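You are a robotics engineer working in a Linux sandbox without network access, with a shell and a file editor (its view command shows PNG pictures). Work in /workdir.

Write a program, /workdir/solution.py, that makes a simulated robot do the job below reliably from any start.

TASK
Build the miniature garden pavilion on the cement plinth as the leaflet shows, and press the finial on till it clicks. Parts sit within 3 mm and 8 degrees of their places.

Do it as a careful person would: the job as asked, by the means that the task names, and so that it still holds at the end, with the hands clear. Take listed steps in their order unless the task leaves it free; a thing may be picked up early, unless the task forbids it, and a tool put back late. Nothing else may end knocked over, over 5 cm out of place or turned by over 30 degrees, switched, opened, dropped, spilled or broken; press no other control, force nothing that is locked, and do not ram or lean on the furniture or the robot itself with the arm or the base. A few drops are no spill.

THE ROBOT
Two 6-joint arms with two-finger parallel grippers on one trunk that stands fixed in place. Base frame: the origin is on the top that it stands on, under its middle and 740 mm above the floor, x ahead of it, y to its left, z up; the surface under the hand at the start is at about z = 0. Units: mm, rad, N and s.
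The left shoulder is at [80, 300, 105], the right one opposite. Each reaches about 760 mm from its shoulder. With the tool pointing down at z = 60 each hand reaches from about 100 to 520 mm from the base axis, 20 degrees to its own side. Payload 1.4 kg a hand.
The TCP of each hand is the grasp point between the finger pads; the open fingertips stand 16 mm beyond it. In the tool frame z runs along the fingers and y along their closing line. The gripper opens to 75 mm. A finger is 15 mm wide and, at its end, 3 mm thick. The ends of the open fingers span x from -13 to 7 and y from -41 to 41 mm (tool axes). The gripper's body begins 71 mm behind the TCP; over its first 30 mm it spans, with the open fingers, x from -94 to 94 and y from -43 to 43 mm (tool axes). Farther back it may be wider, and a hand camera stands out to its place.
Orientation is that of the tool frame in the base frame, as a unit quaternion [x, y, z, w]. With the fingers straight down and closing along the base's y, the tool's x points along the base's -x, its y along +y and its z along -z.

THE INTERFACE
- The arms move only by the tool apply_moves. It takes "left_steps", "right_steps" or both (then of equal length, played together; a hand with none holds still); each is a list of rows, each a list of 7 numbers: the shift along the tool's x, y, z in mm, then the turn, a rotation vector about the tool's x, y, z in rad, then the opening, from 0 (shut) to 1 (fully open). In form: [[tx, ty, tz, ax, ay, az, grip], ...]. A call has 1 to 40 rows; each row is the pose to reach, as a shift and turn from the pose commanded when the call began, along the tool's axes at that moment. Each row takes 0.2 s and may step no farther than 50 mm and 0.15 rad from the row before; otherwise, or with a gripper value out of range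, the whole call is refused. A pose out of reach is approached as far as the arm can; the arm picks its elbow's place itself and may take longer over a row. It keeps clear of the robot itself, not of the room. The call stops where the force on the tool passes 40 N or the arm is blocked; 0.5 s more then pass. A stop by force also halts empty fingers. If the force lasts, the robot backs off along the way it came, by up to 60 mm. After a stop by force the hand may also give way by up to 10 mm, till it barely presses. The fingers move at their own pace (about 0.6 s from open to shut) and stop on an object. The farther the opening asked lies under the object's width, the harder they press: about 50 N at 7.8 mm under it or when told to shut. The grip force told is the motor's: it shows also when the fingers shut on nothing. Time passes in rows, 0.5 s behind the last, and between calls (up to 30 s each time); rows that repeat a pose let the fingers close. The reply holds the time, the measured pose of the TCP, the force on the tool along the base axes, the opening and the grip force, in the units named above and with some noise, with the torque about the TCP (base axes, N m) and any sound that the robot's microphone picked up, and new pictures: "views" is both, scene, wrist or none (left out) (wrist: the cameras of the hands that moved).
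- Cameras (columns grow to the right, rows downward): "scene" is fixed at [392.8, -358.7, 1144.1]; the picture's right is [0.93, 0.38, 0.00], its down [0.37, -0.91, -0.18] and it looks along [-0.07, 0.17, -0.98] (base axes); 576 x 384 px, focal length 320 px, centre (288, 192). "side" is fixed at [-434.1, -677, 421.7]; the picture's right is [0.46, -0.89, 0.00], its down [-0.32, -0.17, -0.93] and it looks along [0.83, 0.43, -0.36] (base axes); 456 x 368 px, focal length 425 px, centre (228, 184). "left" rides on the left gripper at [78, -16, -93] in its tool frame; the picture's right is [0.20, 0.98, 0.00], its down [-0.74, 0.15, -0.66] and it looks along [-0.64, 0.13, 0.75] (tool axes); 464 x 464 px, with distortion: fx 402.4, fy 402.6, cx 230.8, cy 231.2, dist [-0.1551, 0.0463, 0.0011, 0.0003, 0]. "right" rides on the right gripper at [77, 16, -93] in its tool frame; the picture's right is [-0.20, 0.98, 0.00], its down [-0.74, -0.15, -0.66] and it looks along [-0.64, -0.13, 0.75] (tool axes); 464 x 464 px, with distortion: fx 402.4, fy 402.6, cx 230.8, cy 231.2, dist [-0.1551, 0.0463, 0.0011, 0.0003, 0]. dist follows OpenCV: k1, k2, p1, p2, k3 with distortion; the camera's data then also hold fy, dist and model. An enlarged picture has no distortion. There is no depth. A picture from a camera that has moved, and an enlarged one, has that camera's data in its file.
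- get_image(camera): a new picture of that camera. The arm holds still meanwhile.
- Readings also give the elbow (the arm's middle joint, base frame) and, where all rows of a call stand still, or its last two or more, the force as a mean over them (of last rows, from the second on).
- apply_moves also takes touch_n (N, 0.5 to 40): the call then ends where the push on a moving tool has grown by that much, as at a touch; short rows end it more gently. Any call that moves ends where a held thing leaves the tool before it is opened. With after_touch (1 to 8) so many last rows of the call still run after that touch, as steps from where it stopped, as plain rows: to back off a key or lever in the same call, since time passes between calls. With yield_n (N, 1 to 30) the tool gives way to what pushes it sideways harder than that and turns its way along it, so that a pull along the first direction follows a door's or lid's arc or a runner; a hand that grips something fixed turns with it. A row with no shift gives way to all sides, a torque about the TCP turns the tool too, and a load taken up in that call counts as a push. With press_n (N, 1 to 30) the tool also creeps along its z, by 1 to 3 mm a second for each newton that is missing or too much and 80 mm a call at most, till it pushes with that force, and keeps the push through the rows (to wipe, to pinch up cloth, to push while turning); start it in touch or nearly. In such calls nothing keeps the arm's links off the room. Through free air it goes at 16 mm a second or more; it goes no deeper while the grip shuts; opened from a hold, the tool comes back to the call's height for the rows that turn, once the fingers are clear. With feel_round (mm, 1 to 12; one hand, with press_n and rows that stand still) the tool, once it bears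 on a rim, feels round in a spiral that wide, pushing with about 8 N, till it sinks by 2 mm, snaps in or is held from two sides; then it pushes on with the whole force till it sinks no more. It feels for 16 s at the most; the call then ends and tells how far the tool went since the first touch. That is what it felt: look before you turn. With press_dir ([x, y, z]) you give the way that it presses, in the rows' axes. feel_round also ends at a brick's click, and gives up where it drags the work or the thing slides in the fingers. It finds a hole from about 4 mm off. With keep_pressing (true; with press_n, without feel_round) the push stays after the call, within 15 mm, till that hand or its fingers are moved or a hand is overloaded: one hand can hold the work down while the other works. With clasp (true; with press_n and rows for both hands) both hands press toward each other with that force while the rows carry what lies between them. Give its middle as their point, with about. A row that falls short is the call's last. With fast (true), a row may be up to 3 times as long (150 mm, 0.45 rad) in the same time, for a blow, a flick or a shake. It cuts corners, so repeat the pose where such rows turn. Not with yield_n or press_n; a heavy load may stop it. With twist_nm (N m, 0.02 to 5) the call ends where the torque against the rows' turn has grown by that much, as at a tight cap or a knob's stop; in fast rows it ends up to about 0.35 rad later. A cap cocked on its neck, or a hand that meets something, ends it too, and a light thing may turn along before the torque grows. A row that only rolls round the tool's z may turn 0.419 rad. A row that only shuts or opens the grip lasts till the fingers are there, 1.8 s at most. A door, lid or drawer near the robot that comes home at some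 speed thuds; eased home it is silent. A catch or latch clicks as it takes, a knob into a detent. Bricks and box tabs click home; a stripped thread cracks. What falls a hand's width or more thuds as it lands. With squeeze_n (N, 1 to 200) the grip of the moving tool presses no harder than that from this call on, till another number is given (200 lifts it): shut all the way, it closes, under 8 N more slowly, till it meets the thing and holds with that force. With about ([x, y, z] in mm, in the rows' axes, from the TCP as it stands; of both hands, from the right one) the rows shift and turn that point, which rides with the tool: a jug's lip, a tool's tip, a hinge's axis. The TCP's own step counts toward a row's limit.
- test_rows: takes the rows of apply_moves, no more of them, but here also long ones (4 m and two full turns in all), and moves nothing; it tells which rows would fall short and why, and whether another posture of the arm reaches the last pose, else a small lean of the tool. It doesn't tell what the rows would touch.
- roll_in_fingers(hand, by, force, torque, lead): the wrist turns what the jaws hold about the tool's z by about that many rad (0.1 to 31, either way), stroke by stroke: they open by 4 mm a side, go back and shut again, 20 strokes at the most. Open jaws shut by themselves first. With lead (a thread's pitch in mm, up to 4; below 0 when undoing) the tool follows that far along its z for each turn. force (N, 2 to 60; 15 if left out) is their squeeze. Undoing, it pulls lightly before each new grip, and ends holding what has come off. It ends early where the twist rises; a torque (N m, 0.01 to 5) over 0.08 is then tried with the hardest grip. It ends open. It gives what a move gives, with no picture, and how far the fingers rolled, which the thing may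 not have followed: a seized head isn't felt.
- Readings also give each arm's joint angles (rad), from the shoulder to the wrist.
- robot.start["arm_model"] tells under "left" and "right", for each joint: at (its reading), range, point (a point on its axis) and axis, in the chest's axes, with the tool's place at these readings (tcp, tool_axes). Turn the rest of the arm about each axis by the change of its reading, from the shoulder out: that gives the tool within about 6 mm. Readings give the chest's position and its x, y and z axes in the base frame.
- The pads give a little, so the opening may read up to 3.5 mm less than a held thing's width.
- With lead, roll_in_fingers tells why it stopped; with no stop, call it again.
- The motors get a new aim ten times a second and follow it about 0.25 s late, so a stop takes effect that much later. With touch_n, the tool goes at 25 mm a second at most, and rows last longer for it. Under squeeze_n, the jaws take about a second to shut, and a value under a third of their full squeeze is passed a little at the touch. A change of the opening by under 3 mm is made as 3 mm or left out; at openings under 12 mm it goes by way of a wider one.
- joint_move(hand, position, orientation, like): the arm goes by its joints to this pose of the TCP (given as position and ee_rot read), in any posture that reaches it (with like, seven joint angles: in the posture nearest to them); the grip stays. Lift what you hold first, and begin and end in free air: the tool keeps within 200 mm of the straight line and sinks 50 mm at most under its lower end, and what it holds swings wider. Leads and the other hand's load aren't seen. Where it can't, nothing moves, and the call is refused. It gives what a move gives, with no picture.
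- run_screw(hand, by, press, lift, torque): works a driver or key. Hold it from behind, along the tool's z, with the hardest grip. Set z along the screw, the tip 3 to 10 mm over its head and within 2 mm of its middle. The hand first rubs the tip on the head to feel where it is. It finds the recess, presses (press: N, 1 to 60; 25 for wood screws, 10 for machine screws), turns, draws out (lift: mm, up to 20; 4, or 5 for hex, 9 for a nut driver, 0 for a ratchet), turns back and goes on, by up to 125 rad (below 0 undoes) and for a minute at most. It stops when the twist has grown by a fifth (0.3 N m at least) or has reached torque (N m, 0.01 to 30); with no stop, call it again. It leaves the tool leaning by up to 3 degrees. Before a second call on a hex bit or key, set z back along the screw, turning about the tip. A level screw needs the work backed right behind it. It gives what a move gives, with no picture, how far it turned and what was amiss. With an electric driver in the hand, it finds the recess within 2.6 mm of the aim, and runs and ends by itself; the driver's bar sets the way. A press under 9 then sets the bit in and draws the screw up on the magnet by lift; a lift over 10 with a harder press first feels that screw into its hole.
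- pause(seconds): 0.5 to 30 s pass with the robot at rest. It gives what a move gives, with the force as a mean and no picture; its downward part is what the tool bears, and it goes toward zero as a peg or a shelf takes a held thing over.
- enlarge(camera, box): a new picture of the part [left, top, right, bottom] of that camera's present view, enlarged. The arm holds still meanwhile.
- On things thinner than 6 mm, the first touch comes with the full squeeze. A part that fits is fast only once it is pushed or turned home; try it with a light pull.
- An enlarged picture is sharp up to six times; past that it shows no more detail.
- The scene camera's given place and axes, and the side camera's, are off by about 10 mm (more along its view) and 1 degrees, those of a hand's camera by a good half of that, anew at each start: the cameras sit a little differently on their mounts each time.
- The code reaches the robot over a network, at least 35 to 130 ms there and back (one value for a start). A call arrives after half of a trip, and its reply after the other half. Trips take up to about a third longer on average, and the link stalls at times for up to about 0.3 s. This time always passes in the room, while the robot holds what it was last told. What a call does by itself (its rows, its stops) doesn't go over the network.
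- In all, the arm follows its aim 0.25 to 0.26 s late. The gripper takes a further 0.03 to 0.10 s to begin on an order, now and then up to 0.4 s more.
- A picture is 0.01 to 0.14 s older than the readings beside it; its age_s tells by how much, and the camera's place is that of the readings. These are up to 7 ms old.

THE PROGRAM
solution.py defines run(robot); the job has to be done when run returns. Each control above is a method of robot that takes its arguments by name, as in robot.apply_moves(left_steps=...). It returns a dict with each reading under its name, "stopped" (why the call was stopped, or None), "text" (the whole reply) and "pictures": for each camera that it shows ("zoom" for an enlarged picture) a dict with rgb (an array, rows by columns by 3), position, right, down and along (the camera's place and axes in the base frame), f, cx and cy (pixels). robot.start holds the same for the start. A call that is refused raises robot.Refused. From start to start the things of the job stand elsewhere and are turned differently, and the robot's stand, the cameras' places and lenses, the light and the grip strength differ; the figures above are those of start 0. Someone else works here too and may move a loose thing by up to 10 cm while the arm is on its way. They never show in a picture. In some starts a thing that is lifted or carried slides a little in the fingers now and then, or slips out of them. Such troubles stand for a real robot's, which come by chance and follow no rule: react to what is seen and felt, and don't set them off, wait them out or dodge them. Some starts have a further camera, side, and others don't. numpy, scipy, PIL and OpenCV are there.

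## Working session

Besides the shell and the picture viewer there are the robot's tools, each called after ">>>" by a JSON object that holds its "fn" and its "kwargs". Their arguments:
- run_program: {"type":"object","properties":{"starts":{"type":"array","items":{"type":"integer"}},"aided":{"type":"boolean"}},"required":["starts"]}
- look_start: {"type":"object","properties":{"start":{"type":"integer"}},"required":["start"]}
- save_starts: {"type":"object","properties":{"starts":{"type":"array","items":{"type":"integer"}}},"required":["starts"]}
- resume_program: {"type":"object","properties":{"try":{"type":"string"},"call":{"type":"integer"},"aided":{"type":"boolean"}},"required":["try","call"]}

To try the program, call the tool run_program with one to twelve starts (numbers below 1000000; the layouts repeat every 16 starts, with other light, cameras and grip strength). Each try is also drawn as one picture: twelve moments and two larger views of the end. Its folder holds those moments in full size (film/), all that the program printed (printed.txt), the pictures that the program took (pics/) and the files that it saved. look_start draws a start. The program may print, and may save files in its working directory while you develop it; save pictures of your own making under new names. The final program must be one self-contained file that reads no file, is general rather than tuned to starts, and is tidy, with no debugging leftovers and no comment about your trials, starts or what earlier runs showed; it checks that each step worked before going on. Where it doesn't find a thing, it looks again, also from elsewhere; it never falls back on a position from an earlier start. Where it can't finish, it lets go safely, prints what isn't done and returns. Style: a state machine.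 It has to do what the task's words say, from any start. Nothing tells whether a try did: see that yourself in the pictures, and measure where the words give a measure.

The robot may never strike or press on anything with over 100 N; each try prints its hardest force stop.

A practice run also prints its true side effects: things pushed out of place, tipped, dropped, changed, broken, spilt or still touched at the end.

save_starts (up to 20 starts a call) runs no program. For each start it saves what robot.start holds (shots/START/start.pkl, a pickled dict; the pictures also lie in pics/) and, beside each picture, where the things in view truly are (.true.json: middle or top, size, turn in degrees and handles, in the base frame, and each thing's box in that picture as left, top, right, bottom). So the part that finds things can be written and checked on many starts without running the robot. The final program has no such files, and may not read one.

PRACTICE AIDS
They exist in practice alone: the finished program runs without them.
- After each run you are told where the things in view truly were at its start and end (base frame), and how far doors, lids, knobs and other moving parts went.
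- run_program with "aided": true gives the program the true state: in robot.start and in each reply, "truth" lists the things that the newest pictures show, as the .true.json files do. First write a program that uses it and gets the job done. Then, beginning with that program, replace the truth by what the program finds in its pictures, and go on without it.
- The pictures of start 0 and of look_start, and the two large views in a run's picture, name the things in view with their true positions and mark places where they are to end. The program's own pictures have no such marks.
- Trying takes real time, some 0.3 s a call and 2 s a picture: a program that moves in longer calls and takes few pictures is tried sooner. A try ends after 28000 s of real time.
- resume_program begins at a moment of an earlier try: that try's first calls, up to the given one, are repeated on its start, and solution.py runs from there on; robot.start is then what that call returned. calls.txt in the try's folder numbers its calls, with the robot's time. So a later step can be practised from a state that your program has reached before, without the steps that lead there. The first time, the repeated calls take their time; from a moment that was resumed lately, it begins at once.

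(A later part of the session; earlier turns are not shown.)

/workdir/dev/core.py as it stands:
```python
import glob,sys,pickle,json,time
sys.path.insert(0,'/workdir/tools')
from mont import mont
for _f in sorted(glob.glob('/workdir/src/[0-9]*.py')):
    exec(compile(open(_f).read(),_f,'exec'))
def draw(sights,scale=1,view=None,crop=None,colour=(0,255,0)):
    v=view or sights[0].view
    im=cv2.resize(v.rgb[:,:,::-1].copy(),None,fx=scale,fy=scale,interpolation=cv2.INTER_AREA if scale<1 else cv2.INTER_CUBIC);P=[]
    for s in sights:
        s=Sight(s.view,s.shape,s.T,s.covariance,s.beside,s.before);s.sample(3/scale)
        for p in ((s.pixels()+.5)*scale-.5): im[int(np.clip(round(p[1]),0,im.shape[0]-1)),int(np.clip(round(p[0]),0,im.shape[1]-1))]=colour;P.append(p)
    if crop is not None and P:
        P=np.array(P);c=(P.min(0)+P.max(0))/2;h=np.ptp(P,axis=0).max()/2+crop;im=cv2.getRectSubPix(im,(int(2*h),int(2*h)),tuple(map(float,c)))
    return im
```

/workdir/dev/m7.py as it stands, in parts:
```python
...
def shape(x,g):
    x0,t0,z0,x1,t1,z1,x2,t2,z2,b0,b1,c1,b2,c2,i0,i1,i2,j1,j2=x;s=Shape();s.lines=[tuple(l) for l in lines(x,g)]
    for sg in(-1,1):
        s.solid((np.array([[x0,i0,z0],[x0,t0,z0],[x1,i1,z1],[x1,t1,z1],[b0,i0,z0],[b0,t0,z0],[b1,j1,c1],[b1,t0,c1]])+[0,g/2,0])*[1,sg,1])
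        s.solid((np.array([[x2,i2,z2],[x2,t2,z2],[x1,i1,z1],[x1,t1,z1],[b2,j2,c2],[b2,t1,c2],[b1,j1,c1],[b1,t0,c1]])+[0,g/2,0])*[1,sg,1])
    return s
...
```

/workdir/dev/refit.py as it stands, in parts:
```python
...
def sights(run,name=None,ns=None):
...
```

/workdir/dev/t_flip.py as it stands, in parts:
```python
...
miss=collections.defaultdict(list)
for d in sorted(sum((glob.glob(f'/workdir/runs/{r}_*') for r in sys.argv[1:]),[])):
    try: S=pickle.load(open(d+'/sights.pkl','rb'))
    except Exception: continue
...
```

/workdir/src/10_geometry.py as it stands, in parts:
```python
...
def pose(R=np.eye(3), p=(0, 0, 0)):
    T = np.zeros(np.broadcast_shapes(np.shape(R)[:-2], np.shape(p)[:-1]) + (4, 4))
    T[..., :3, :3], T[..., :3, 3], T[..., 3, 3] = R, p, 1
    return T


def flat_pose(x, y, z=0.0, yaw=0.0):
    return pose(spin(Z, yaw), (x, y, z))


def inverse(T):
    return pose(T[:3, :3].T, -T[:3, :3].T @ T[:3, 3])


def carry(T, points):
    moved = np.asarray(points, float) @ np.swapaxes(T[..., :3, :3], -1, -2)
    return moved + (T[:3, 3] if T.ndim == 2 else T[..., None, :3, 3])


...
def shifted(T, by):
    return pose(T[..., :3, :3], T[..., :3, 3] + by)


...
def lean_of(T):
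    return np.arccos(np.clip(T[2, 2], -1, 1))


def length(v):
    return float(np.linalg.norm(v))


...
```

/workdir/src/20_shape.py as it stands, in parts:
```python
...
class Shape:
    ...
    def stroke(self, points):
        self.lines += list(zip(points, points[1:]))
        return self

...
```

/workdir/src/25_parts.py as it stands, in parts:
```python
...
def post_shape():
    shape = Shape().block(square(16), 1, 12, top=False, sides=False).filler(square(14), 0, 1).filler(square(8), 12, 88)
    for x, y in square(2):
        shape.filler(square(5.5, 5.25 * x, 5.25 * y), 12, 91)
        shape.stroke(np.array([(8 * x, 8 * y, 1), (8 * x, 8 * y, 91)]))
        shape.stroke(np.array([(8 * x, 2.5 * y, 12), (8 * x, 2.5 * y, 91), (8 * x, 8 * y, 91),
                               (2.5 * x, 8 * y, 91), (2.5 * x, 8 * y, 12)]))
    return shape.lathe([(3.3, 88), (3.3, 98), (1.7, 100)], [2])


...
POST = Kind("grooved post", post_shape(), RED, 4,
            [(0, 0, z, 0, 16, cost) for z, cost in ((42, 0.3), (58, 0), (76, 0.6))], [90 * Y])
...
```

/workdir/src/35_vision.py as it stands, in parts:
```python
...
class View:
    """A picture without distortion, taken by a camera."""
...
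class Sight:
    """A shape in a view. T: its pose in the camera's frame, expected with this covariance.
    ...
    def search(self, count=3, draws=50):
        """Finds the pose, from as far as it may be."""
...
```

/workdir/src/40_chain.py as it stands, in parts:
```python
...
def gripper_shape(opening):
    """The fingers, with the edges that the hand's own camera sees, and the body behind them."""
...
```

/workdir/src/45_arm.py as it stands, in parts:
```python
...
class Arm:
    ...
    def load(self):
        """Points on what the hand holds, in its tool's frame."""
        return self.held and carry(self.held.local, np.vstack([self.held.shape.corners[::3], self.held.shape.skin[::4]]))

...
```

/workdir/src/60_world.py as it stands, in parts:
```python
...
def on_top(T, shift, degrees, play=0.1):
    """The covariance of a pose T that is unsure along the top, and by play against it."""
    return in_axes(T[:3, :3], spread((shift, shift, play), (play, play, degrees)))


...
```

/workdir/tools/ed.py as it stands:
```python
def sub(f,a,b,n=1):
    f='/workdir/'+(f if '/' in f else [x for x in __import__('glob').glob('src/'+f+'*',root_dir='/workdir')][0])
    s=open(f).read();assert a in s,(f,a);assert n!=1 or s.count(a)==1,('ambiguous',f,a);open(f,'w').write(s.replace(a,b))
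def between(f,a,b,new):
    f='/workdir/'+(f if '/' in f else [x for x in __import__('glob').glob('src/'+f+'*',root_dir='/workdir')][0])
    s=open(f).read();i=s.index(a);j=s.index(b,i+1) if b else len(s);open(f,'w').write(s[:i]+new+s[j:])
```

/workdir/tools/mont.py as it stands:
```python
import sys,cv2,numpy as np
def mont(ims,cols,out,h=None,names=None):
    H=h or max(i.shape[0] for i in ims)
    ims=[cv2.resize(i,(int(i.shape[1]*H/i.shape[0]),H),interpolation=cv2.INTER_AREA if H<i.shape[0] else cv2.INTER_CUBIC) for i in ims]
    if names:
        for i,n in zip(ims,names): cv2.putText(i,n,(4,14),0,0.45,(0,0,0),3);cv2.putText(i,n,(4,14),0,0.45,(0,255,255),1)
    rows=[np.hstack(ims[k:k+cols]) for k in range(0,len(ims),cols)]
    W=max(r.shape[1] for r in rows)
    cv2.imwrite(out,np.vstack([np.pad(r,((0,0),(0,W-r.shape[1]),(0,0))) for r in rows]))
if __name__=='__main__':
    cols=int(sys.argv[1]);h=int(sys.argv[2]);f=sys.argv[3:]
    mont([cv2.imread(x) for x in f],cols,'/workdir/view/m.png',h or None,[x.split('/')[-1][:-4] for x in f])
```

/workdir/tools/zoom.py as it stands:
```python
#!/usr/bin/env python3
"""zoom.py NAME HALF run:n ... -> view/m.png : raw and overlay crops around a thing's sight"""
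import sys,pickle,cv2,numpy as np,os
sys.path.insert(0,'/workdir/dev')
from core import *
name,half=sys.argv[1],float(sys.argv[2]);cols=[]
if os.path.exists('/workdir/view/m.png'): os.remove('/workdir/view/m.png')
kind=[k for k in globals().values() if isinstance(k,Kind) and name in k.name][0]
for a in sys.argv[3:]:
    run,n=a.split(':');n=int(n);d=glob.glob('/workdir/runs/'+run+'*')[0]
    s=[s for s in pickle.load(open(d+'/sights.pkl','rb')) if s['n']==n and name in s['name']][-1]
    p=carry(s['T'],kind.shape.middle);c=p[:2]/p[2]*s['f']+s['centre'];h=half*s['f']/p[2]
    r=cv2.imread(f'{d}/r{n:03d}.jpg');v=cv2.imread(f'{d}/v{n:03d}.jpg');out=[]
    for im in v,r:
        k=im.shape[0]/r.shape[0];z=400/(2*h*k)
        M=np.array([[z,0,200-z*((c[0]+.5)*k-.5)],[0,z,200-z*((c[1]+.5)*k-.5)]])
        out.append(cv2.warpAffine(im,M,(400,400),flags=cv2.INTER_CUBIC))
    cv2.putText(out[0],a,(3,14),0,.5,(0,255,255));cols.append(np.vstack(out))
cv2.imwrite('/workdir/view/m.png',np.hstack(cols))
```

```bash
cd /workdir; awk '/INJECT grooved post grasp/{f=1} f' runs/043_start123/dev.txt | grep -v "runup\|picture moved\|plinth m\|holder m" | cut -c1-140 | awk '/errand lattice/{exit} 1' | awk 'NR>60' | head -150
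```

```text
 515 >> The grooved post is in its place.
 515   checked (0.0 0.0 0.0 0.0 0.0 0.0) at (528.7 -290.5 68.0)
 515 [choose] t=685 call=465 rss 453
 517   errand grooved post right tilt 20 hold (0.0 0.0 58.0) cost 8.4 drop 0 place (-50.0 50.0 18.0)
 517 [pick] t=685 call=465 rss 453
 519   grip 38 38.2
 521     v180 grooved post m0.74 n124 s0 (-0.3 0.1 -0.1 -0.2 -0.2 0.0)
 522     v181 grooved post m0.80 n119 s0 (-0.1 0.1 0.0 -0.1 -0.1 0.1)
 524     v182 grooved post m0.79 n141 s0 (0.0 0.0 0.2 0.0 -0.1 0.0)
 525     v183 grooved post m0.81 n143 s1 (-0.1 -0.1 0.1 0.0 -0.2 0.1)
 527     v184 grooved post m0.80 n143 s0 (-0.1 -0.0 0.1 0.0 -0.1 0.0)
 528     v185 grooved post m0.83 n141 s0 (-0.1 -0.1 0.0 0.1 -0.1 0.0)
 529   grip 0 15.3
 531     v186 grooved post m0.85 n133 s2 (0.3 0.3 0.2 0.5 -0.3 0.2)
 531 [bring] t=721 call=483 rss 453
 537     v187 grooved post m0.82 n201 s1 (-0.1 -0.1 0.1 0.1 -0.1 -0.1)
 538     v188 grooved post m0.80 n201 s1 (-0.2 -0.0 0.1 0.1 -0.0 0.0)
 543     v190 grooved post m0.83 n168 s8 (-1.4 -0.4 0.3 0.1 -0.1 0.0)
 544     v191 grooved post m0.77 n204 s1 (0.3 -0.1 -0.1 -0.0 -0.1 0.0)
 544   watcher (-170 379 60) own (-110 58 80)
 547     v192 grooved post m0.79 n174 s1 (-0.0 0.1 -0.3 0.0 -0.0 -0.0)
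 548     v193 grooved post m0.77 n203 s0 (0.1 -0.1 -0.1 -0.0 -0.0 0.0)
 551     v194 grooved post m0.83 n177 s1 (-0.2 -0.1 0.2 0.0 -0.1 -0.0)
 552     v195 grooved post m0.79 n206 s0 (0.1 -0.0 -0.1 -0.0 -0.1 0.0)
 553     v196 grooved post m0.86 n159 s1 (-0.3 -0.2 0.0 0.0 -0.0 -0.0)
 554     v197 grooved post m0.75 n188 s0 (0.1 -0.1 -0.1 -0.0 -0.0 0.0)
 554   dip ->sink call=500 (-0.4 0.3 -4.7 -0.5 0.1 0.3) F(0.1 -0.9 1.0) 
 557     v198 grooved post m0.82 n151 s0 (-0.1 -0.0 0.0 -0.0 -0.0 -0.0)
 558     v199 grooved post m0.74 n177 s0 (0.1 -0.0 -0.1 -0.0 -0.0 0.0)
 558   sink ->release call=503 (-0.0 0.5 -11.9 -0.2 0.0 0.1) F(4.2 0.6 4.5) 
 560   grip 27 27.3
 561 [check] t=757 call=506 rss 453
 562     v200 grooved post m0.80 n256 s1 (0.1 0.1 0.8 0.1 0.1 -0.3)
 563     v201 grooved post m0.76 n200 s2 (-0.2 0.1 -0.2 -0.1 -0.2 -0.8)
 563 >> The grooved post is in its place.
 563   checked (0.0 0.0 0.0 0.0 0.0 0.0) at (470.6 -162.5 68.0)
 563 [choose] t=757 call=508 rss 453
 563   errand grooved post right tilt 30 hold (0.0 0.0 58.0) cost 8.7 drop 0 place (-50.0 -50.0 18.0)
 563 [pick] t=757 call=508 rss 453
 565   grip 38 38.2
 569     v202 grooved post False m0.38 n34 (0.23 0.00)
 569 >> pick: the grooved post is not where it was
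 569 [recover] t=772 call=512 rss 453
 570 [survey] t=775 call=514 rss 453
 580     v204 leaflet m0.82 n226 s6 (-0.2 0.9 1.4 -0.0 0.3 0.2)
 580     v204 large roof m0.83 n268 s0 (-0.0 0.1 0.2 -0.0 0.0 -0.0)
 580     v204 beam frame m0.93 n330 s0 (-0.1 -0.1 0.0 0.0 -0.0 0.0)
 580     v204 small roof m0.86 n148 s0 (-0.0 0.0 0.2 -0.0 0.0 -0.0)
 580     v204 finial False m0.43 n31 (1.00 0.64)
 580     v204 grooved post False m0.39 n53 (1.00 0.00)
 584    find grooved post False  
 586     v205 finial m0.54 n78 s0 (0.2 -0.0 0.2 0.4 0.1 0.0)
 586    find finial True (259.4 -626.9 7.1) yaw 56 lean 97
 595     v207 leaflet m0.82 n227 s8 (0.4 -0.7 1.9 0.1 0.2 -0.4)
 595     v207 large roof m0.82 n268 s0 (-0.0 0.1 0.1 -0.0 0.0 -0.0)
 595     v207 beam frame m0.93 n330 s0 (-0.1 -0.1 0.0 0.0 -0.0 0.0)
 595     v207 small roof m0.81 n85 s0 (0.0 -0.0 0.1 -0.0 0.0 -0.0)
 595     v207 finial m0.49 n31 s0 (0.0 -0.0 0.0 0.1 0.0 0.0)
 595     v207 grooved post False m0.38 n46 (1.00 0.00)
 599     v207 grooved post m0.67 n172 s2 (-0.1 -1.4 0.2 -4.6 -0.0 -1.1)
 599    find grooved post True (161.3 -34.8 8.0) yaw 111 lean 90
 599 [choose] t=803 call=540 rss 453
 601   errand grooved post right tilt 80 hold (0.0 0.0 76.0) cost 13.0 drop 0 place (-50.0 -50.0 18.0)
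 601 [pick] t=803 call=540 rss 453
 604   grip 38 38.2
 607     v208 grooved post m0.70 n254 s1 (-0.3 -5.0 -2.3 -0.4 -0.2 -0.1)
 608     v209 grooved post m0.69 n303 s3 (-0.7 -0.1 0.1 0.3 -0.2 -0.4)
 610     v210 grooved post m0.68 n346 s2 (-0.6 -0.0 0.5 0.1 0.0 -0.4)
 612     v211 grooved post m0.70 n348 s3 (-0.7 0.4 0.4 0.0 0.1 -0.0)
 613   grip 0 15.3
 615     v212 grooved post m0.77 n282 s2 (-1.4 -0.3 -0.8 -0.2 0.5 -0.3)
 615 [bring] t=837 call=554 rss 453
 622     v213 grooved post m0.71 n282 s2 (1.3 -0.0 0.2 -0.0 -0.3 0.1)
 624     v214 grooved post m0.69 n281 s2 (0.9 -0.0 0.2 0.0 -0.2 0.2)
 629     v216 grooved post m0.88 n181 s2 (1.5 0.1 0.4 -0.0 -0.4 0.1)
 629     v217 grooved post m0.88 n286 s15 (2.7 -1.0 -2.8 0.1 0.2 -4.4)
 629   watcher (-106 430 152) own (-110 63 -45)
 633     v218 grooved post m0.64 n209 s4 (-2.6 0.1 -2.1 -0.0 -0.6 0.3)
 633     v219 grooved post m0.83 n292 s12 (2.2 -0.2 0.1 0.1 0.1 -0.5)
 636     v220 grooved post m0.78 n192 s6 (0.8 -0.6 -3.4 -0.4 -0.3 3.5)
 637     v221 grooved post m0.80 n300 s26 (1.7 0.1 0.2 0.4 0.3 -3.4)
 640     v222 grooved post m0.70 n207 s2 (0.0 0.2 -1.1 0.1 0.1 0.4)
 641     v223 grooved post m0.84 n305 s10 (1.7 -0.2 0.1 0.0 0.0 -0.7)
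 645     v224 grooved post m0.68 n206 s1 (0.1 0.0 0.1 -0.0 0.1 0.2)
 646     v225 grooved post m0.87 n302 s8 (1.6 -0.2 0.0 0.0 0.0 -0.4)
 648     v226 grooved post m0.72 n192 s2 (0.4 0.2 0.2 0.0 -0.0 0.2)
 649     v227 grooved post m0.87 n303 s7 (1.4 -0.1 0.1 0.0 0.0 -0.2)
 649   dip ->sink call=578 (-0.0 -1.0 -4.2 -0.5 0.6 -0.1) F(0.2 1.3 0.1) 
 653     v228 grooved post m0.74 n186 s0 (0.1 -0.0 0.1 0.0 -0.0 0.1)
 654     v229 plinth None m0.50 n38 (0.00 0.00)
 654     v229 grooved post m0.87 n302 s6 (1.3 -0.1 0.2 0.0 -0.0 -0.2)
 658     v230 grooved post m0.84 n187 s4 (-0.9 -0.8 -0.7 -0.5 0.7 3.2)
 659     v231 plinth None m0.56 n25 (0.00 0.00)
 659     v231 grooved post m0.84 n301 s22 (1.4 -0.3 -0.1 0.0 0.1 -3.3)
 659   sink ->release call=584 (1.1 -0.5 -9.7 0.2 -0.2 -0.2) F(-4.8 0.5 6.1) 
 660   grip 27 27.3
 661 [check] t=889 call=587 rss 453
 662     v232 grooved post m0.78 n243 s0 (-0.1 -0.2 0.2 0.1 0.2 -0.2)
 664     v233 grooved post m0.71 n156 s4 (0.2 -0.6 0.5 0.3 0.2 -1.1)
 664 >> The grooved post is in its place.
 664   checked (0.0 0.0 0.0 0.0 0.0 0.0) at (434.8 -255.0 68.1)
 664 [choose] t=889 call=589 rss 453
```

```bash
cd /workdir; python3 tools/zoom.py post 75 043_start123:208 043_start123:211 043_start123:218 043_start123:232
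```

```text
(no output)
```

View /workdir/view/m.png

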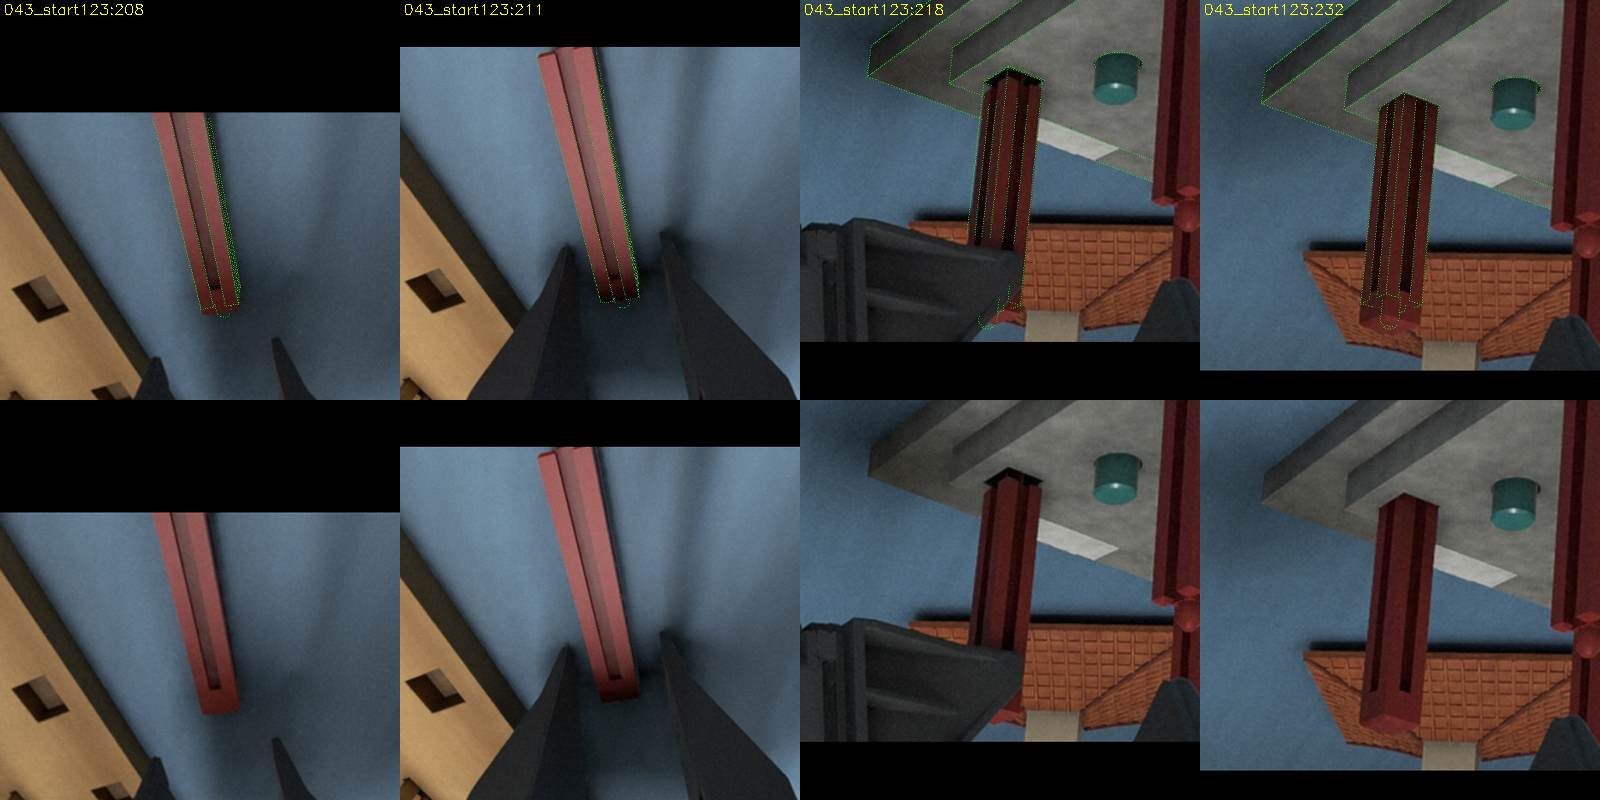

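```bash
cd /workdir; awk '/INJECT miniature/{f=1} f' runs/043_start120/dev.txt | grep -v "runup\|picture moved\|plinth m\|holder m" | cut -c1-140 | head -24;  awk '/INJECT small/{f=1} f' runs/043_start115/dev.txt | grep "find\|\[\|>>\|small" | cut -c1-140 | head -30; ls runs/043_start115/film | tail -3
```

```text
 231   INJECT miniature table hover at (393.1 -218.3 32.5)
 232 >> hover: the right arm was stopped: the held thing left the tool
 232 [recover] t=346 call=249 rss 433
 232   grip 0 0.0
 233 [trace] t=350 call=252 rss 433
 236   grip 75.0 74.8
 243     v99 miniature table m0.62 n42 s5 (5.6 0.4 1.9 4.2 -9.1 0.2)
 243    find miniature table True (388.8 -207.6 40.9) yaw 95 lean 69
 246     v100 miniature table m0.74 n51 s1 (1.4 -1.8 0.5 -1.0 -1.9 0.1)
 248     v101 miniature table m0.76 n46 s0 (0.0 -0.1 0.0 -0.2 -0.1 0.1)
 250     v102 miniature table m0.81 n38 s0 (0.1 -0.1 -0.0 -0.2 -0.1 -0.1)
 250 [choose] t=380 call=262 rss 433
 261 [choose] t=380 call=262 rss 443
 280 >> choose: neither hand can bring the miniature table to its place
 280 [recover] t=380 call=262 rss 443
 280 [survey] t=380 call=262 rss 443
 291     v104 leaflet m0.85 n207 s2 (-0.3 -0.7 1.2 -0.1 0.1 0.2)
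 292     v104 large roof m0.88 n83 s0 (0.0 -0.1 0.0 -0.0 0.0 -0.0)
 292     v104 beam frame m0.91 n234 s0 (-0.0 -0.1 -0.1 -0.0 0.0 0.0)
 292     v104 small roof False m0.15 n117 (1.00 0.00)
 293     v104 small roof m0.84 n116 s3 (-1.1 0.6 0.4 -0.2 -0.2 -8.8)
 293    find small roof True (287.4 -497.5 24.5) yaw -38 lean 0
 293 [choose] t=405 call=275 rss 443
 302 >> choose: neither hand can bring the miniature table to its place
 883   INJECT small roof hover at (322.9 86.4 189.8)
 885 >> hover: the right arm was stopped: the held thing left the tool
 885 [recover] t=1175 call=995 rss 445
 888 [trace] t=1179 call=998 rss 445
 894    find small roof False  
 900    find small roof False  
 907    find small roof False  
 913    find small roof False  
 913 [survey] t=1203 call=1007 rss 445
 926    find small roof False  
 938    find small roof False  
 951     v373 small roof m0.57 n81 s20 (-24.3 -4.4 3.5 14.0 -0.9 2.2)
 951    find small roof True (299.3 73.9 206.3) yaw 3 lean 15
 951 [choose] t=1243 call=1041 rss 458
 951 [choose] t=1243 call=1041 rss 458
 952 >> choose: neither hand can bring the small roof to its place
 952 [recover] t=1243 call=1041 rss 458
 952 [survey] t=1243 call=1041 rss 458
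 961 [choose] t=1260 call=1054 rss 458
 962 >> choose: neither hand can bring the small roof to its place
 962 [recover] t=1260 call=1054 rss 458
 962 [survey] t=1260 call=1054 rss 458
 972 [choose] t=1276 call=1067 rss 458
 973 >> choose: neither hand can bring the small roof to its place
 973 [recover] t=1276 call=1067 rss 458
 973 [survey] t=1276 call=1067 rss 458
 983 [choose] t=1292 call=1080 rss 458
 984 >> choose: neither hand can bring the small roof to its place
 984 [recover] t=1292 call=1080 rss 458
 984 [survey] t=1292 call=1080 rss 458
09_1218s.png
10_1276s.png
11_1332s.png
```

```bash
cd /workdir; python3 tools/mont.py 3 620 runs/043_start120/v100.jpg runs/043_start120/v102.jpg runs/043_start115/v373.jpg runs/043_start115/film/11_1332s.png
```

```text
(no output)
```

View /workdir/view/m.png

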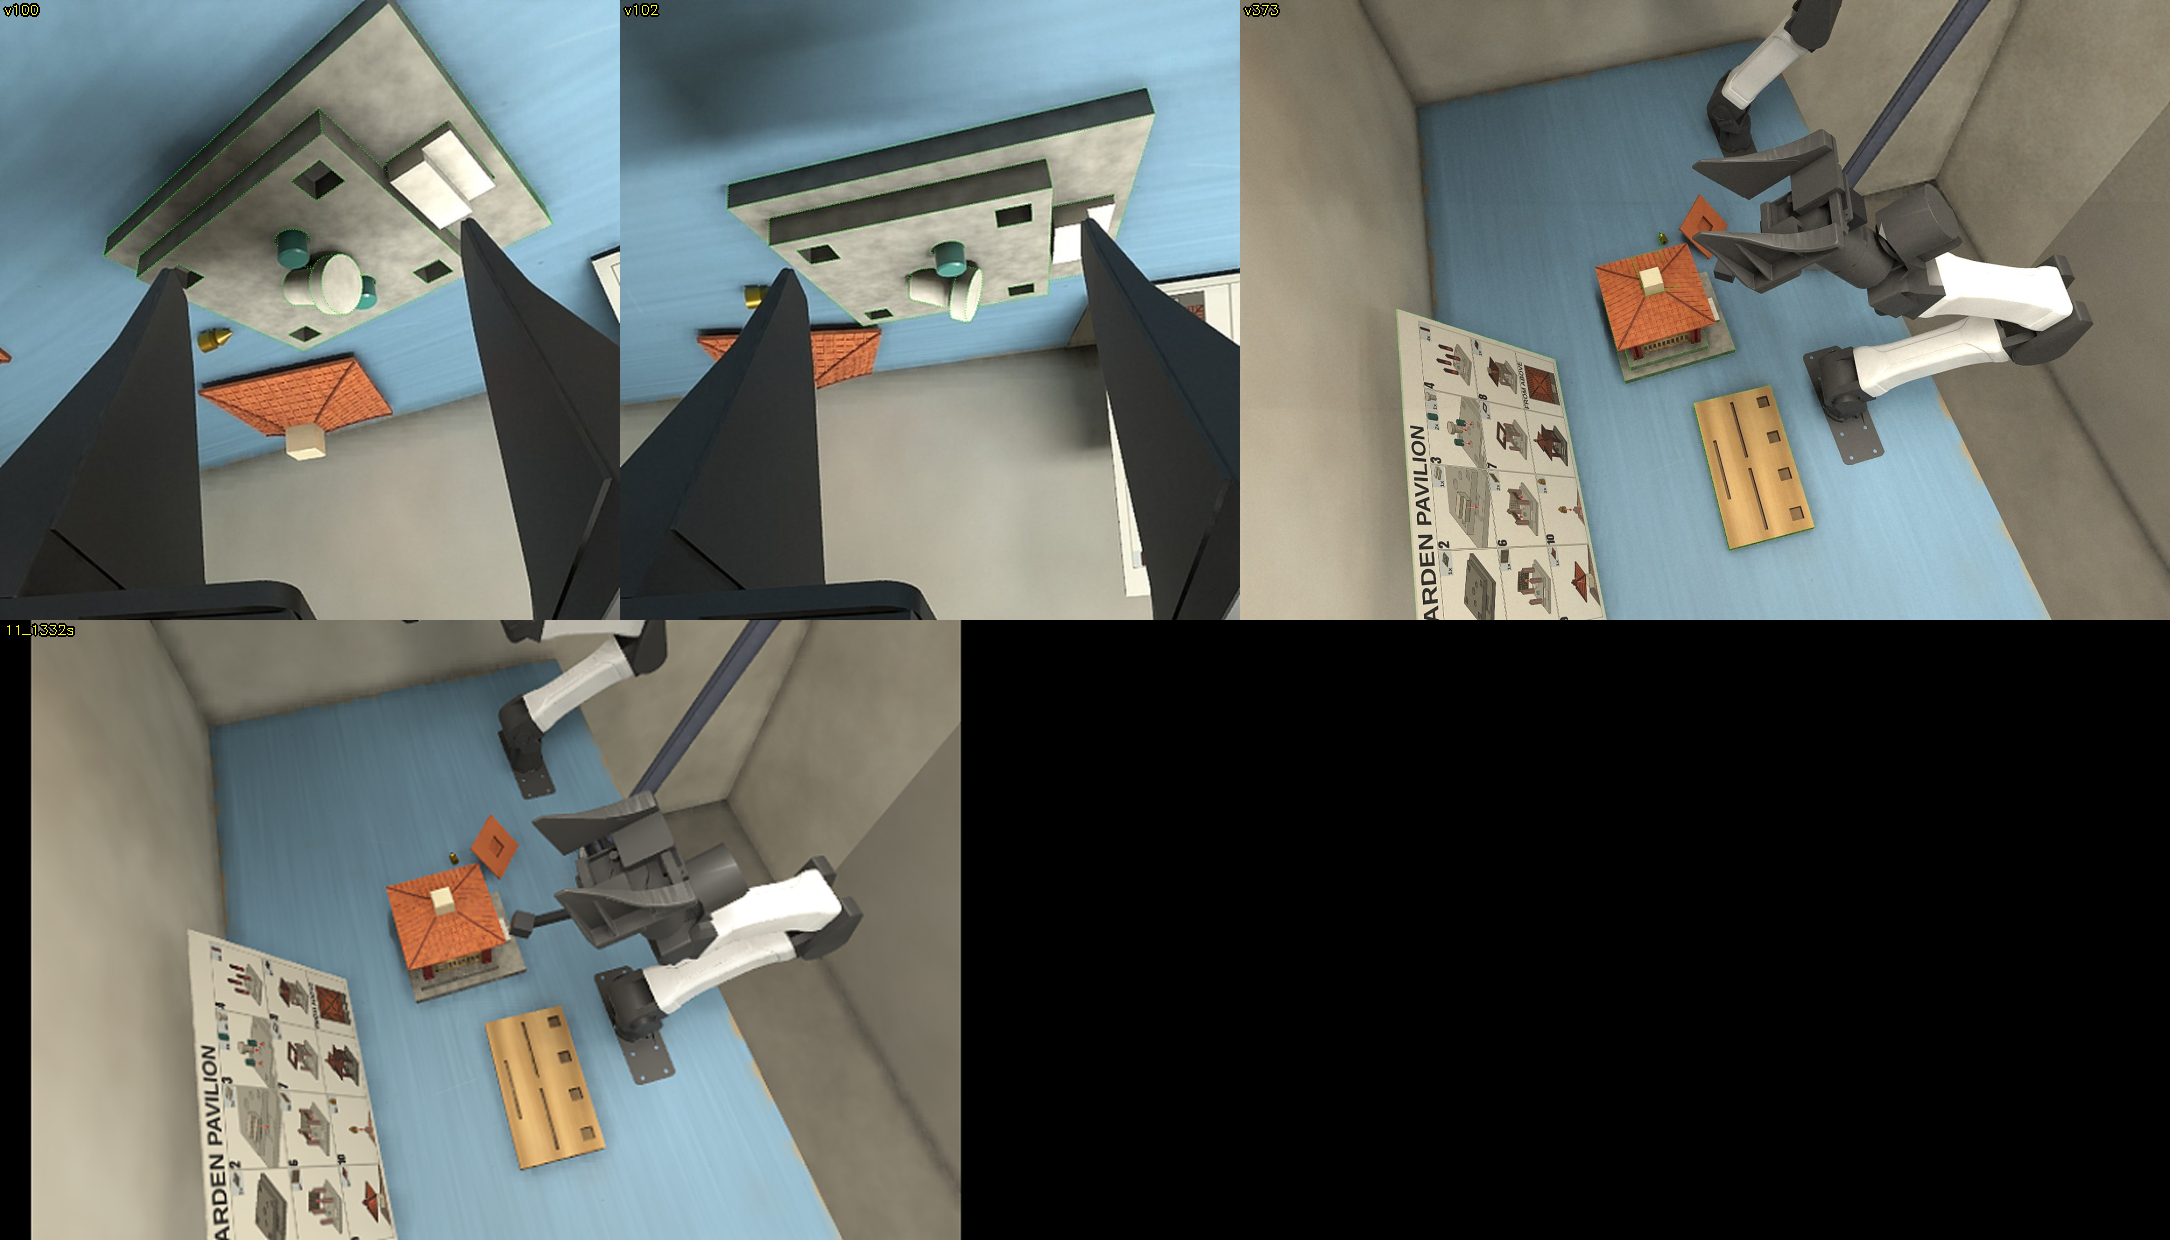

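```bash
cd /workdir; python3 tools/zoom.py screen 60 042_start112:236 042_start112:237 042_start112:240 2>&1 | tail -1; cp view/m.png view/a.png;  grep -n "low railing m" runs/042_start112/dev.txt | sed -n 1,14p | cut -c1-70; cat src/20_shape.py; grep -h -B1 -A8 '"lattice screen"\|"low railing"' shots/0/pics/*scene*.true.json 2>/dev/null | head -50
```

```text
861:1511     v258 low railing m0.78 n68 s0 (-0.1 0.0 0.0 0.1 -0.0 -0.1
863:1512     v259 low railing m0.55 n85 s1 (0.1 0.2 0.0 0.0 0.0 0.1)
865:1515     v260 low railing m0.61 n85 s0 (0.0 0.1 -0.0 -0.0 0.0 0.1)
868:1517     v261 low railing m0.61 n82 s0 (0.0 0.0 -0.0 -0.0 -0.0 0.0
871:1519     v262 low railing m0.59 n83 s0 (0.0 0.0 -0.0 -0.1 0.0 0.0)
874:1524     v263 low railing m0.65 n86 s1 (0.1 -0.3 0.3 -0.2 -0.1 0.1
880:1529     v264 low railing m0.59 n88 s1 (-0.6 0.1 -0.1 0.1 0.3 0.1)
885:1532     v265 low railing m0.62 n88 s1 (0.1 0.1 -0.1 0.2 -0.0 0.1)
893:1540     v267 low railing m0.82 n59 s0 (0.3 -0.0 -0.3 0.0 -0.0 0.0
898:1542     v268 low railing m0.63 n88 s1 (0.0 0.1 -0.0 0.1 -0.0 0.1)
906:1546     v269 low railing m0.65 n94 s2 (-0.2 -0.3 0.5 -0.0 -0.1 0.
911:1549     v270 low railing m0.75 n80 s1 (-0.1 0.1 0.0 0.1 -0.0 0.1)
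918:1554     v271 low railing m0.66 n102 s1 (-0.4 -0.1 0.2 0.0 0.0 0.0
923:1556     v272 low railing m0.76 n84 s0 (-0.0 0.1 0.0 0.1 -0.0 0.1)


# ----------------------------------------------------------------------------
# Shapes: convex solids that fill space, and the edges that a camera sees.
# ----------------------------------------------------------------------------

def rectangle(width, depth, x=0.0, y=0.0):
    return np.array([[-1, -1], [1, -1], [1, 1], [-1, 1]]) * [width / 2, depth / 2] + [x, y]


def square(width, x=0.0, y=0.0):
    return rectangle(width, width, x, y)


def circle(radius, x=0.0, y=0.0, n=32):
    a = np.arange(n) * 2 * np.pi / n
    return np.c_[x + radius * np.cos(a), y + radius * np.sin(a)]


def at_height(outline, z):
    return np.c_[outline, np.full(len(outline), float(z))]


class Shape:
    def __init__(self):
        self.solids, self.lines, self.flanks = [], [], []

    def solid(self, *corners):
        self.solids.append(np.vstack(corners).astype(float))
        return self

    def stroke(self, points):
        self.lines += list(zip(points, points[1:]))
        return self

    def rim(self, outline, z):
        return self.stroke(at_height(np.vstack([outline, outline[:1]]), z))

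    def loft(self, low, z0, high, z1, foot=True, top=True, sides=True):
        A, B = at_height(low, z0), at_height(high, z1)
        for outline, z in [(low, z0)] * foot + [(high, z1)] * top:
            self.rim(outline, z)
        self.lines += list(zip(A, B)) * sides
        return self.solid(A, B)

    def block(self, outline, z0, z1, **edges):
        return self.loft(outline, z0, outline, z1, **edges)

    def filler(self, outline, z0, z1):
        return self.block(outline, z0, z1, foot=False, top=False, sides=False)

    def lathe(self, profile, rims):
        """A body turned about z, from (radius, height) pairs; rims: the pairs that show as circles."""
        for (r0, z0), (r1, z1) in zip(profile, profile[1:]):
            if z1 > z0:
                self.solid(at_height(circle(r0, n=16), z0), at_height(circle(r1, n=16), z1))
                self.flanks.append((r0, z0, r1, z1))
        for k in rims:
            self.rim(circle(profile[k][0]), profile[k][1])
        return self

    @cached_property
    def corners(self):
        return np.vstack(self.solids)

    @cached_property
    def middle(self):
        return (self.corners.min(0) + self.corners.max(0)) / 2

    @cached_property
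    def radius(self):
        return np.linalg.norm(self.corners - self.middle, axis=1).max()

    @cached_property
    def faces(self):
        """Each solid's face planes."""
        planes = [ConvexHull(corners).equations for corners in self.solids]
        return [p[np.unique(p.round(3), axis=0, return_index=True)[1]] for p in planes]

    @cached_property
    def _packed(self):
        return np.vstack(self.faces), np.cumsum([0] + [len(f) for f in self.faces[:-1]])

    @cached_property
    def skin(self):
        """Points spread evenly over the surface."""
        random = np.random.default_rng(0)
        tiles = np.vstack([corners[ConvexHull(corners).simplices] for corners in self.solids])
        area = np.linalg.norm(np.cross(tiles[:, 1] - tiles[:, 0], tiles[:, 2] - tiles[:, 0]), axis=1)
        chosen = tiles[random.choice(len(tiles), 300, p=area / area.sum())]
        return np.einsum("nk,nkj->nj", random.dirichlet(np.ones(3), len(chosen)), chosen)

    def resting(self, R):
        """The pose in which it is turned by R and touches the level ground, with its middle over the origin."""
        return pose(R, -np.r_[(R @ self.middle)[:2], (self.corners @ R[2]).min()])

    def edges(self, eye):
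        """The fixed edges, and the outlines of round flanks as seen from eye."""
        lines = list(self.lines)
        away, bearing = max(np.hypot(*eye[:2]), 1e-6), np.arctan2(eye[1], eye[0])
        for r0, z0, r1, z1 in self.flanks:
            cosine = (r0 + (r1 - r0) / (z1 - z0) * (eye[2] - z0)) / away
            for side in (-1, 1) if abs(cosine) < 1 else ():
                a = bearing + side * np.arccos(cosine)
                lines.append(([r0 * np.cos(a), r0 * np.sin(a), z0], [r1 * np.cos(a), r1 * np.sin(a), z1]))
        return np.array(lines, float).reshape(-1, 2, 3)

    def hides(self, points, eye, grow=-0.12):
        planes, first = self._packed
        out = points @ planes[:, :3].T + planes[:, 3] - grow
        rate = (eye - points) @ planes[:, :3].T + 1e-12
        cross = -out / rate
        enter = np.maximum.reduceat(np.where(rate < 0, cross, 0), first, axis=1)
        leave = np.minimum.reduceat(np.where(rate > 0, cross, 1), first, axis=1)
        return (np.maximum(enter, 0) < np.minimum(leave, 1)).any(1)


class Balls:
    """Something that only ever hides other things."""

    def __init__(self, centres, radius):
        self.centres, self.radius = centres, radius

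    def hides(self, points, eye, grow=0.0):
        rays, to = points - eye, self.centres - eye
        share = np.clip(rays @ to.T / (rays ** 2).sum(1)[:, None], 0, 1)
        return (np.linalg.norm(rays[:, None] * share[..., None] - to, axis=2) < self.radius + grow).any(1)
{"time_s": 0.0, "things": [{"name": "cement plinth", "centre": [510.0, -194.0, 15.0], "size": [164.0, 194.0, 30.0], "yaw": -82.0, "tilt": 0, "foot_top_z": [0.0, 30.0], "box": [313, 186, 371, 244]}, {"name": "step block", "centre": [376.0, -632.0, 10.0], "size": [46.0, 32.0, 20.0], "yaw": 25.0, "tilt": 0, "foot_top_z": [0.0, 20.0], "box": [249, 312, 263, 324]}, {"name": "miniature table", "centre": [354.0, -449.0, 19.0], "size": [31.0, 31.0, 37.0], "yaw": 28.0, "tilt": 0, "foot_top_z": [0.0, 37.0], "box": [266, 261, 276, 270]}, {"name": "drum stool", "centre": [397.0, -544.0, 13.0], "size": [16.0, 16.0, 25.0], "yaw": -108.0, "tilt": 0, "foot_top_z": [0.0, 25.0]}, {"name": "drum stool", "centre": [521.0, -589.0, 13.0], "size": [16.0, 16.0, 25.0], "yaw": 21.0, "tilt": 0, "foot_top_z": [0.0, 25.0]}, {"name": "grooved post", "centre": [255.0, 179.0, 56.0], "size": [16.0, 16.0, 100.0], "yaw": -117.0, "tilt": 0, "foot_top_z": [6.0, 106.0], "box": [309, 85, 317, 101]}, {"name": "grooved post", "centre": [227.0, 126.0, 56.0], "size": [16.0, 16.0, 100.0], "yaw": -117.0, "tilt": 0, "foot_top_z": [6.0, 106.0], "box": [297, 96, 304, 111]}, {"name": "grooved post", "centre": [200.0, 73.0, 56.0], "size": [16.0, 16.0, 100.0], "yaw": -117.0, "tilt": 0, "foot_top_z": [6.0, 106.0], "box": [285, 106, 291, 121]}, {"name": "grooved post", "centre": [172.0, 19.0, 56.0], "size": [16.0, 16.0, 100.0], "yaw": -117.0, "tilt": 0, "foot_top_z": [6.0, 106.0], "box": [272, 116, 279, 131]}, {"name": "low railing", "centre": [283.0,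 125.0, 22.0], "size": [91.0, 4.0, 32.0], "yaw": -117.0, "tilt": 0, "foot_top_z": [6.0, 38.0], "box": [304, 104, 324, 121]}, {"name": "low railing", "centre": [232.0, 27.0, 22.0], "size": [91.0, 4.0, 32.0], "yaw": -117.0, "tilt": 0, "foot_top_z": [6.0, 38.0], "box": [282, 122, 301, 139]}, {"name": "lattice screen", "centre": [295.0, 57.0, 41.0], "size": [91.0, 4.0, 70.0], "yaw": -117.0, "tilt": 0, "foot_top_z": [6.0, 76.0], "box": [300, 117, 321, 138]}, {"name": "beam frame", "centre": [262.0, -192.0, 6.0], "size": [118.0, 118.0, 12.0], "yaw": 44.0, "tilt": 0, "foot_top_z": [0.0, 12.0], "box": [255, 168, 297, 201]}, {"name": "large roof", "centre": [589.0, -449.0, 32.0], "size": [156.0, 156.0, 64.0], "yaw": -143.0, "tilt": 0, "foot_top_z": [0.0, 64.0], "box": [306, 263, 362, 321]}, {"name": "small roof", "centre": [125.0, -453.0, 25.0], "size": [86.0, 86.0, 49.0], "yaw": 103.0, "tilt": 0, "foot_top_z": [0.0, 49.0], "box": [198, 226, 226, 255]}, {"name": "finial", "centre": [319.0, -377.0, 7.0], "size": [15.0, 15.0, 27.0], "yaw": -143.0, "tilt": 97, "foot_top_z": [-2.0, 16.0]}]}
```

```bash
cd /workdir; python3 tools/zoom.py railing 60 042_start112:259 042_start112:267 042_start112:270; python3 - <<'E'
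import cv2,numpy as np
a=cv2.imread('view/a.png')[400:];b=cv2.imread('view/m.png')[400:]
cv2.imwrite('view/m.png',np.vstack([a,b]))
E
```

```text
(no output)
```

View /workdir/view/m.png

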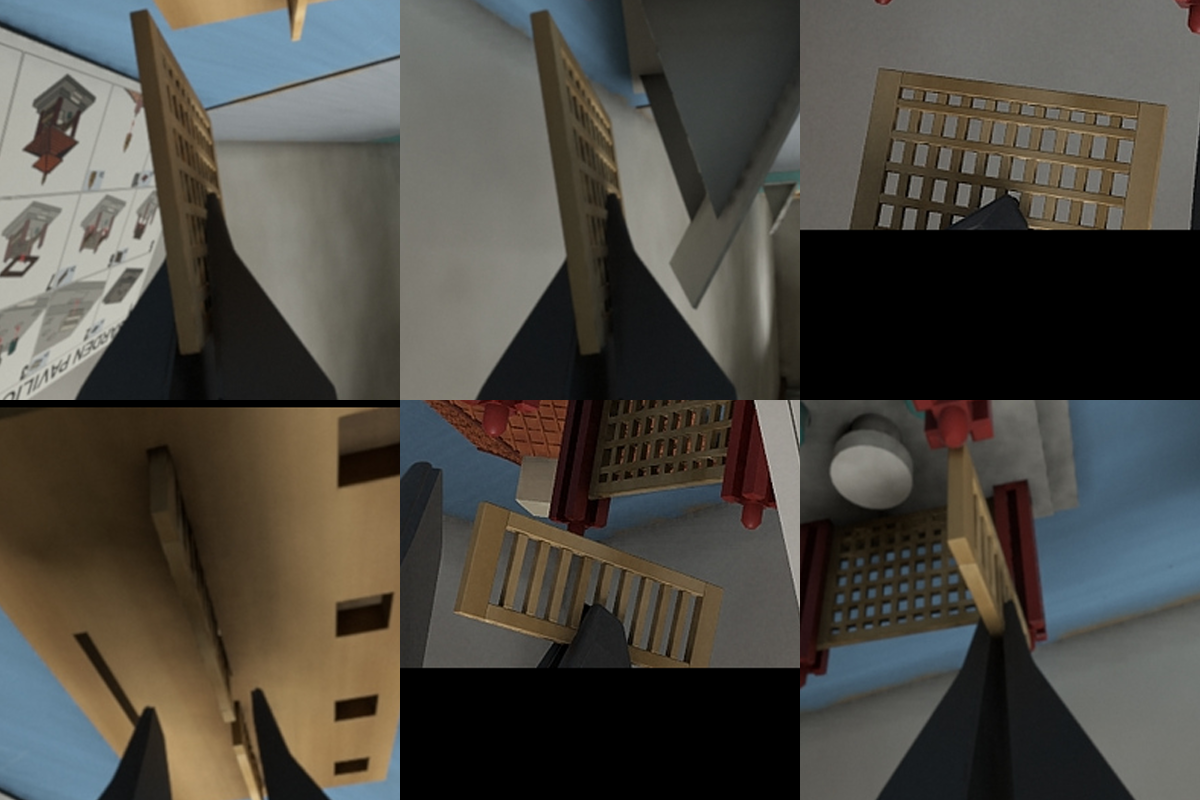

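```bash
cd /workdir; grep -h "find grooved post True" runs/0[2-4]*/dev.txt -H | cut -c1-130; cat dev/core.py; PYTHONPATH=tools python3 - <<'E'
from ed import *
sub('25','''        shape.stroke(np.array([(8 * x, 2.5 * y, 12), (8 * x, 2.5 * y, 91), (8 * x, 8 * y, 91),
                               (2.5 * x, 8 * y, 91), (2.5 * x, 8 * y, 12)]))''','''        shape.stroke(np.array([(8 * x, 0, 12), (8 * x, 2.5 * y, 12), (8 * x, 2.5 * y, 91), (8 * x, 8 * y, 91),
                               (2.5 * x, 8 * y, 91), (2.5 * x, 8 * y, 12), (0, 8 * y, 12)]))''')
E
cat > dev/t_flip2.py <<'E'
import pickle,sys,types
from core import *
def views(run,name):
    d=glob.glob('/workdir/runs/'+run+'*')[0]
    for s in pickle.load(open(d+'/sights.pkl','rb')):
        if s['name']==name and s['ok'] and s['arm'] and not s['arm']['held'] and lean_of(s['camera']@s['T'])>1:
            rgb=cv2.imread(f"{d}/r{s['n']:03d}.jpg")[:,:,::-1]
            cam=types.SimpleNamespace(T=s['camera'],cast=np.zeros(2))
            yield s,View(dict(rgb=rgb,f=s['f'],cx=s['centre'][0]+.5,cy=s['centre'][1]+.5),cam)
for run in sys.argv[1:]:
  for s,v in views(run,'grooved post'):
    T=s['camera']@s['T'];m=carry(T,POST.shape.middle);F=flat_pose(*m,np.pi)@pose(p=-m)@T;out=[]
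    before=[(gripper_shape(round(s['arm']['gap'])),inverse(s['arm']['mount']),2)]
    for H in T,F:
        ss=[Sight(v,POST.shape,inverse(s['camera'])@shifted(H,H[:3,2]*k),on_top(H,2,2,1),[],before).search(1,8) for k in (-12,-8,-4,0,4,8,12)]
        b=max(ss,key=lambda x:x.evidence);out.append(f'm{b.merit:.2f} e{b.evidence:.0f} n{len(b.points)} k{ss.index(b)}')
    sys.stdout.write(f"{run} v{s['n']} d{length(s['T'][:3,3]):.0f} f{s['f']:.0f} {out}\n")
E
cd dev; python3 t_flip2.py 043_start123 041_start102 043_start119
```

```text
runs/029_start48/dev.txt: 482    find grooved post True (241.3 186.4 50.9) yaw -155 lean 6
runs/041_start102/dev.txt: 425    find grooved post True (167.1 240.7 8.3) yaw 96 lean 90
runs/043_start119/dev.txt: 380    find grooved post True (203.1 112.3 26.3) yaw -94 lean 90
runs/043_start123/dev.txt: 426    find grooved post True (190.9 62.7 64.2) yaw 28 lean 9
runs/043_start123/dev.txt: 599    find grooved post True (161.3 -34.8 8.0) yaw 111 lean 90
import glob,sys,pickle,json,time
sys.path.insert(0,'/workdir/tools')
from mont import mont
for _f in sorted(glob.glob('/workdir/src/[0-9]*.py')):
    exec(compile(open(_f).read(),_f,'exec'))
def draw(sights,scale=1,view=None,crop=None,colour=(0,255,0)):
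    v=view or sights[0].view
    im=cv2.resize(v.rgb[:,:,::-1].copy(),None,fx=scale,fy=scale,interpolation=cv2.INTER_AREA if scale<1 else cv2.INTER_CUBIC);P=[]
    for s in sights:
        s=Sight(s.view,s.shape,s.T,s.covariance,s.beside,s.before);s.sample(3/scale)
        for p in ((s.pixels()+.5)*scale-.5): im[int(np.clip(round(p[1]),0,im.shape[0]-1)),int(np.clip(round(p[0]),0,im.shape[1]-1))]=colour;P.append(p)
    if crop is not None and P:
        P=np.array(P);c=(P.min(0)+P.max(0))/2;h=np.ptp(P,axis=0).max()/2+crop;im=cv2.getRectSubPix(im,(int(2*h),int(2*h)),tuple(map(float,c)))
    return im
043_start123 v208 d168 f363 ['m0.70 e141 n258 k4', 'm0.74 e147 n248 k4']
043_start123 v209 d148 f363 ['m0.87 e233 n312 k2', 'm0.82 e229 n308 k4']
043_start123 v210 d128 f363 ['m0.87 e268 n353 k0', 'm0.72 e210 n361 k5']
043_start123 v211 d126 f363 ['m0.86 e270 n361 k1', 'm0.74 e220 n366 k5']
041_start102 v172 d276 f363 ['m0.75 e100 n165 k3', 'm0.65 e89 n174 k5']
041_start102 v173 d284 f363 ['m0.71 e99 n175 k3', 'm0.60 e83 n179 k6']
041_start102 v174 d261 f363 ['m0.81 e109 n165 k3', 'm0.68 e95 n176 k4']
041_start102 v175 d267 f363 ['m0.81 e121 n182 k2', 'm0.67 e100 n190 k5']
043_start119 v155 d289 f363 ['m0.80 e79 n122 k3', 'm0.71 e66 n117 k4']
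043_start119 v156 d317 f363 ['m0.70 e73 n133 k3', 'm0.61 e62 n135 k1']
043_start119 v157 d294 f363 ['m0.72 e95 n164 k2', 'm0.65 e82 n162 k2']
043_start119 v158 d355 f363 ['m0.70 e63 n114 k3', 'm0.61 e54 n115 k2']
043_start119 v201 d191 f363 ['m0.72 e98 n170 k2', 'm0.63 e74 n154 k5']
043_start119 v202 d189 f363 ['m0.75 e74 n123 k3', 'm0.68 e60 n114 k5']
043_start119 v203 d190 f363 ['m0.73 e43 n73 k2', 'm0.68 e35 n66 k5']
```

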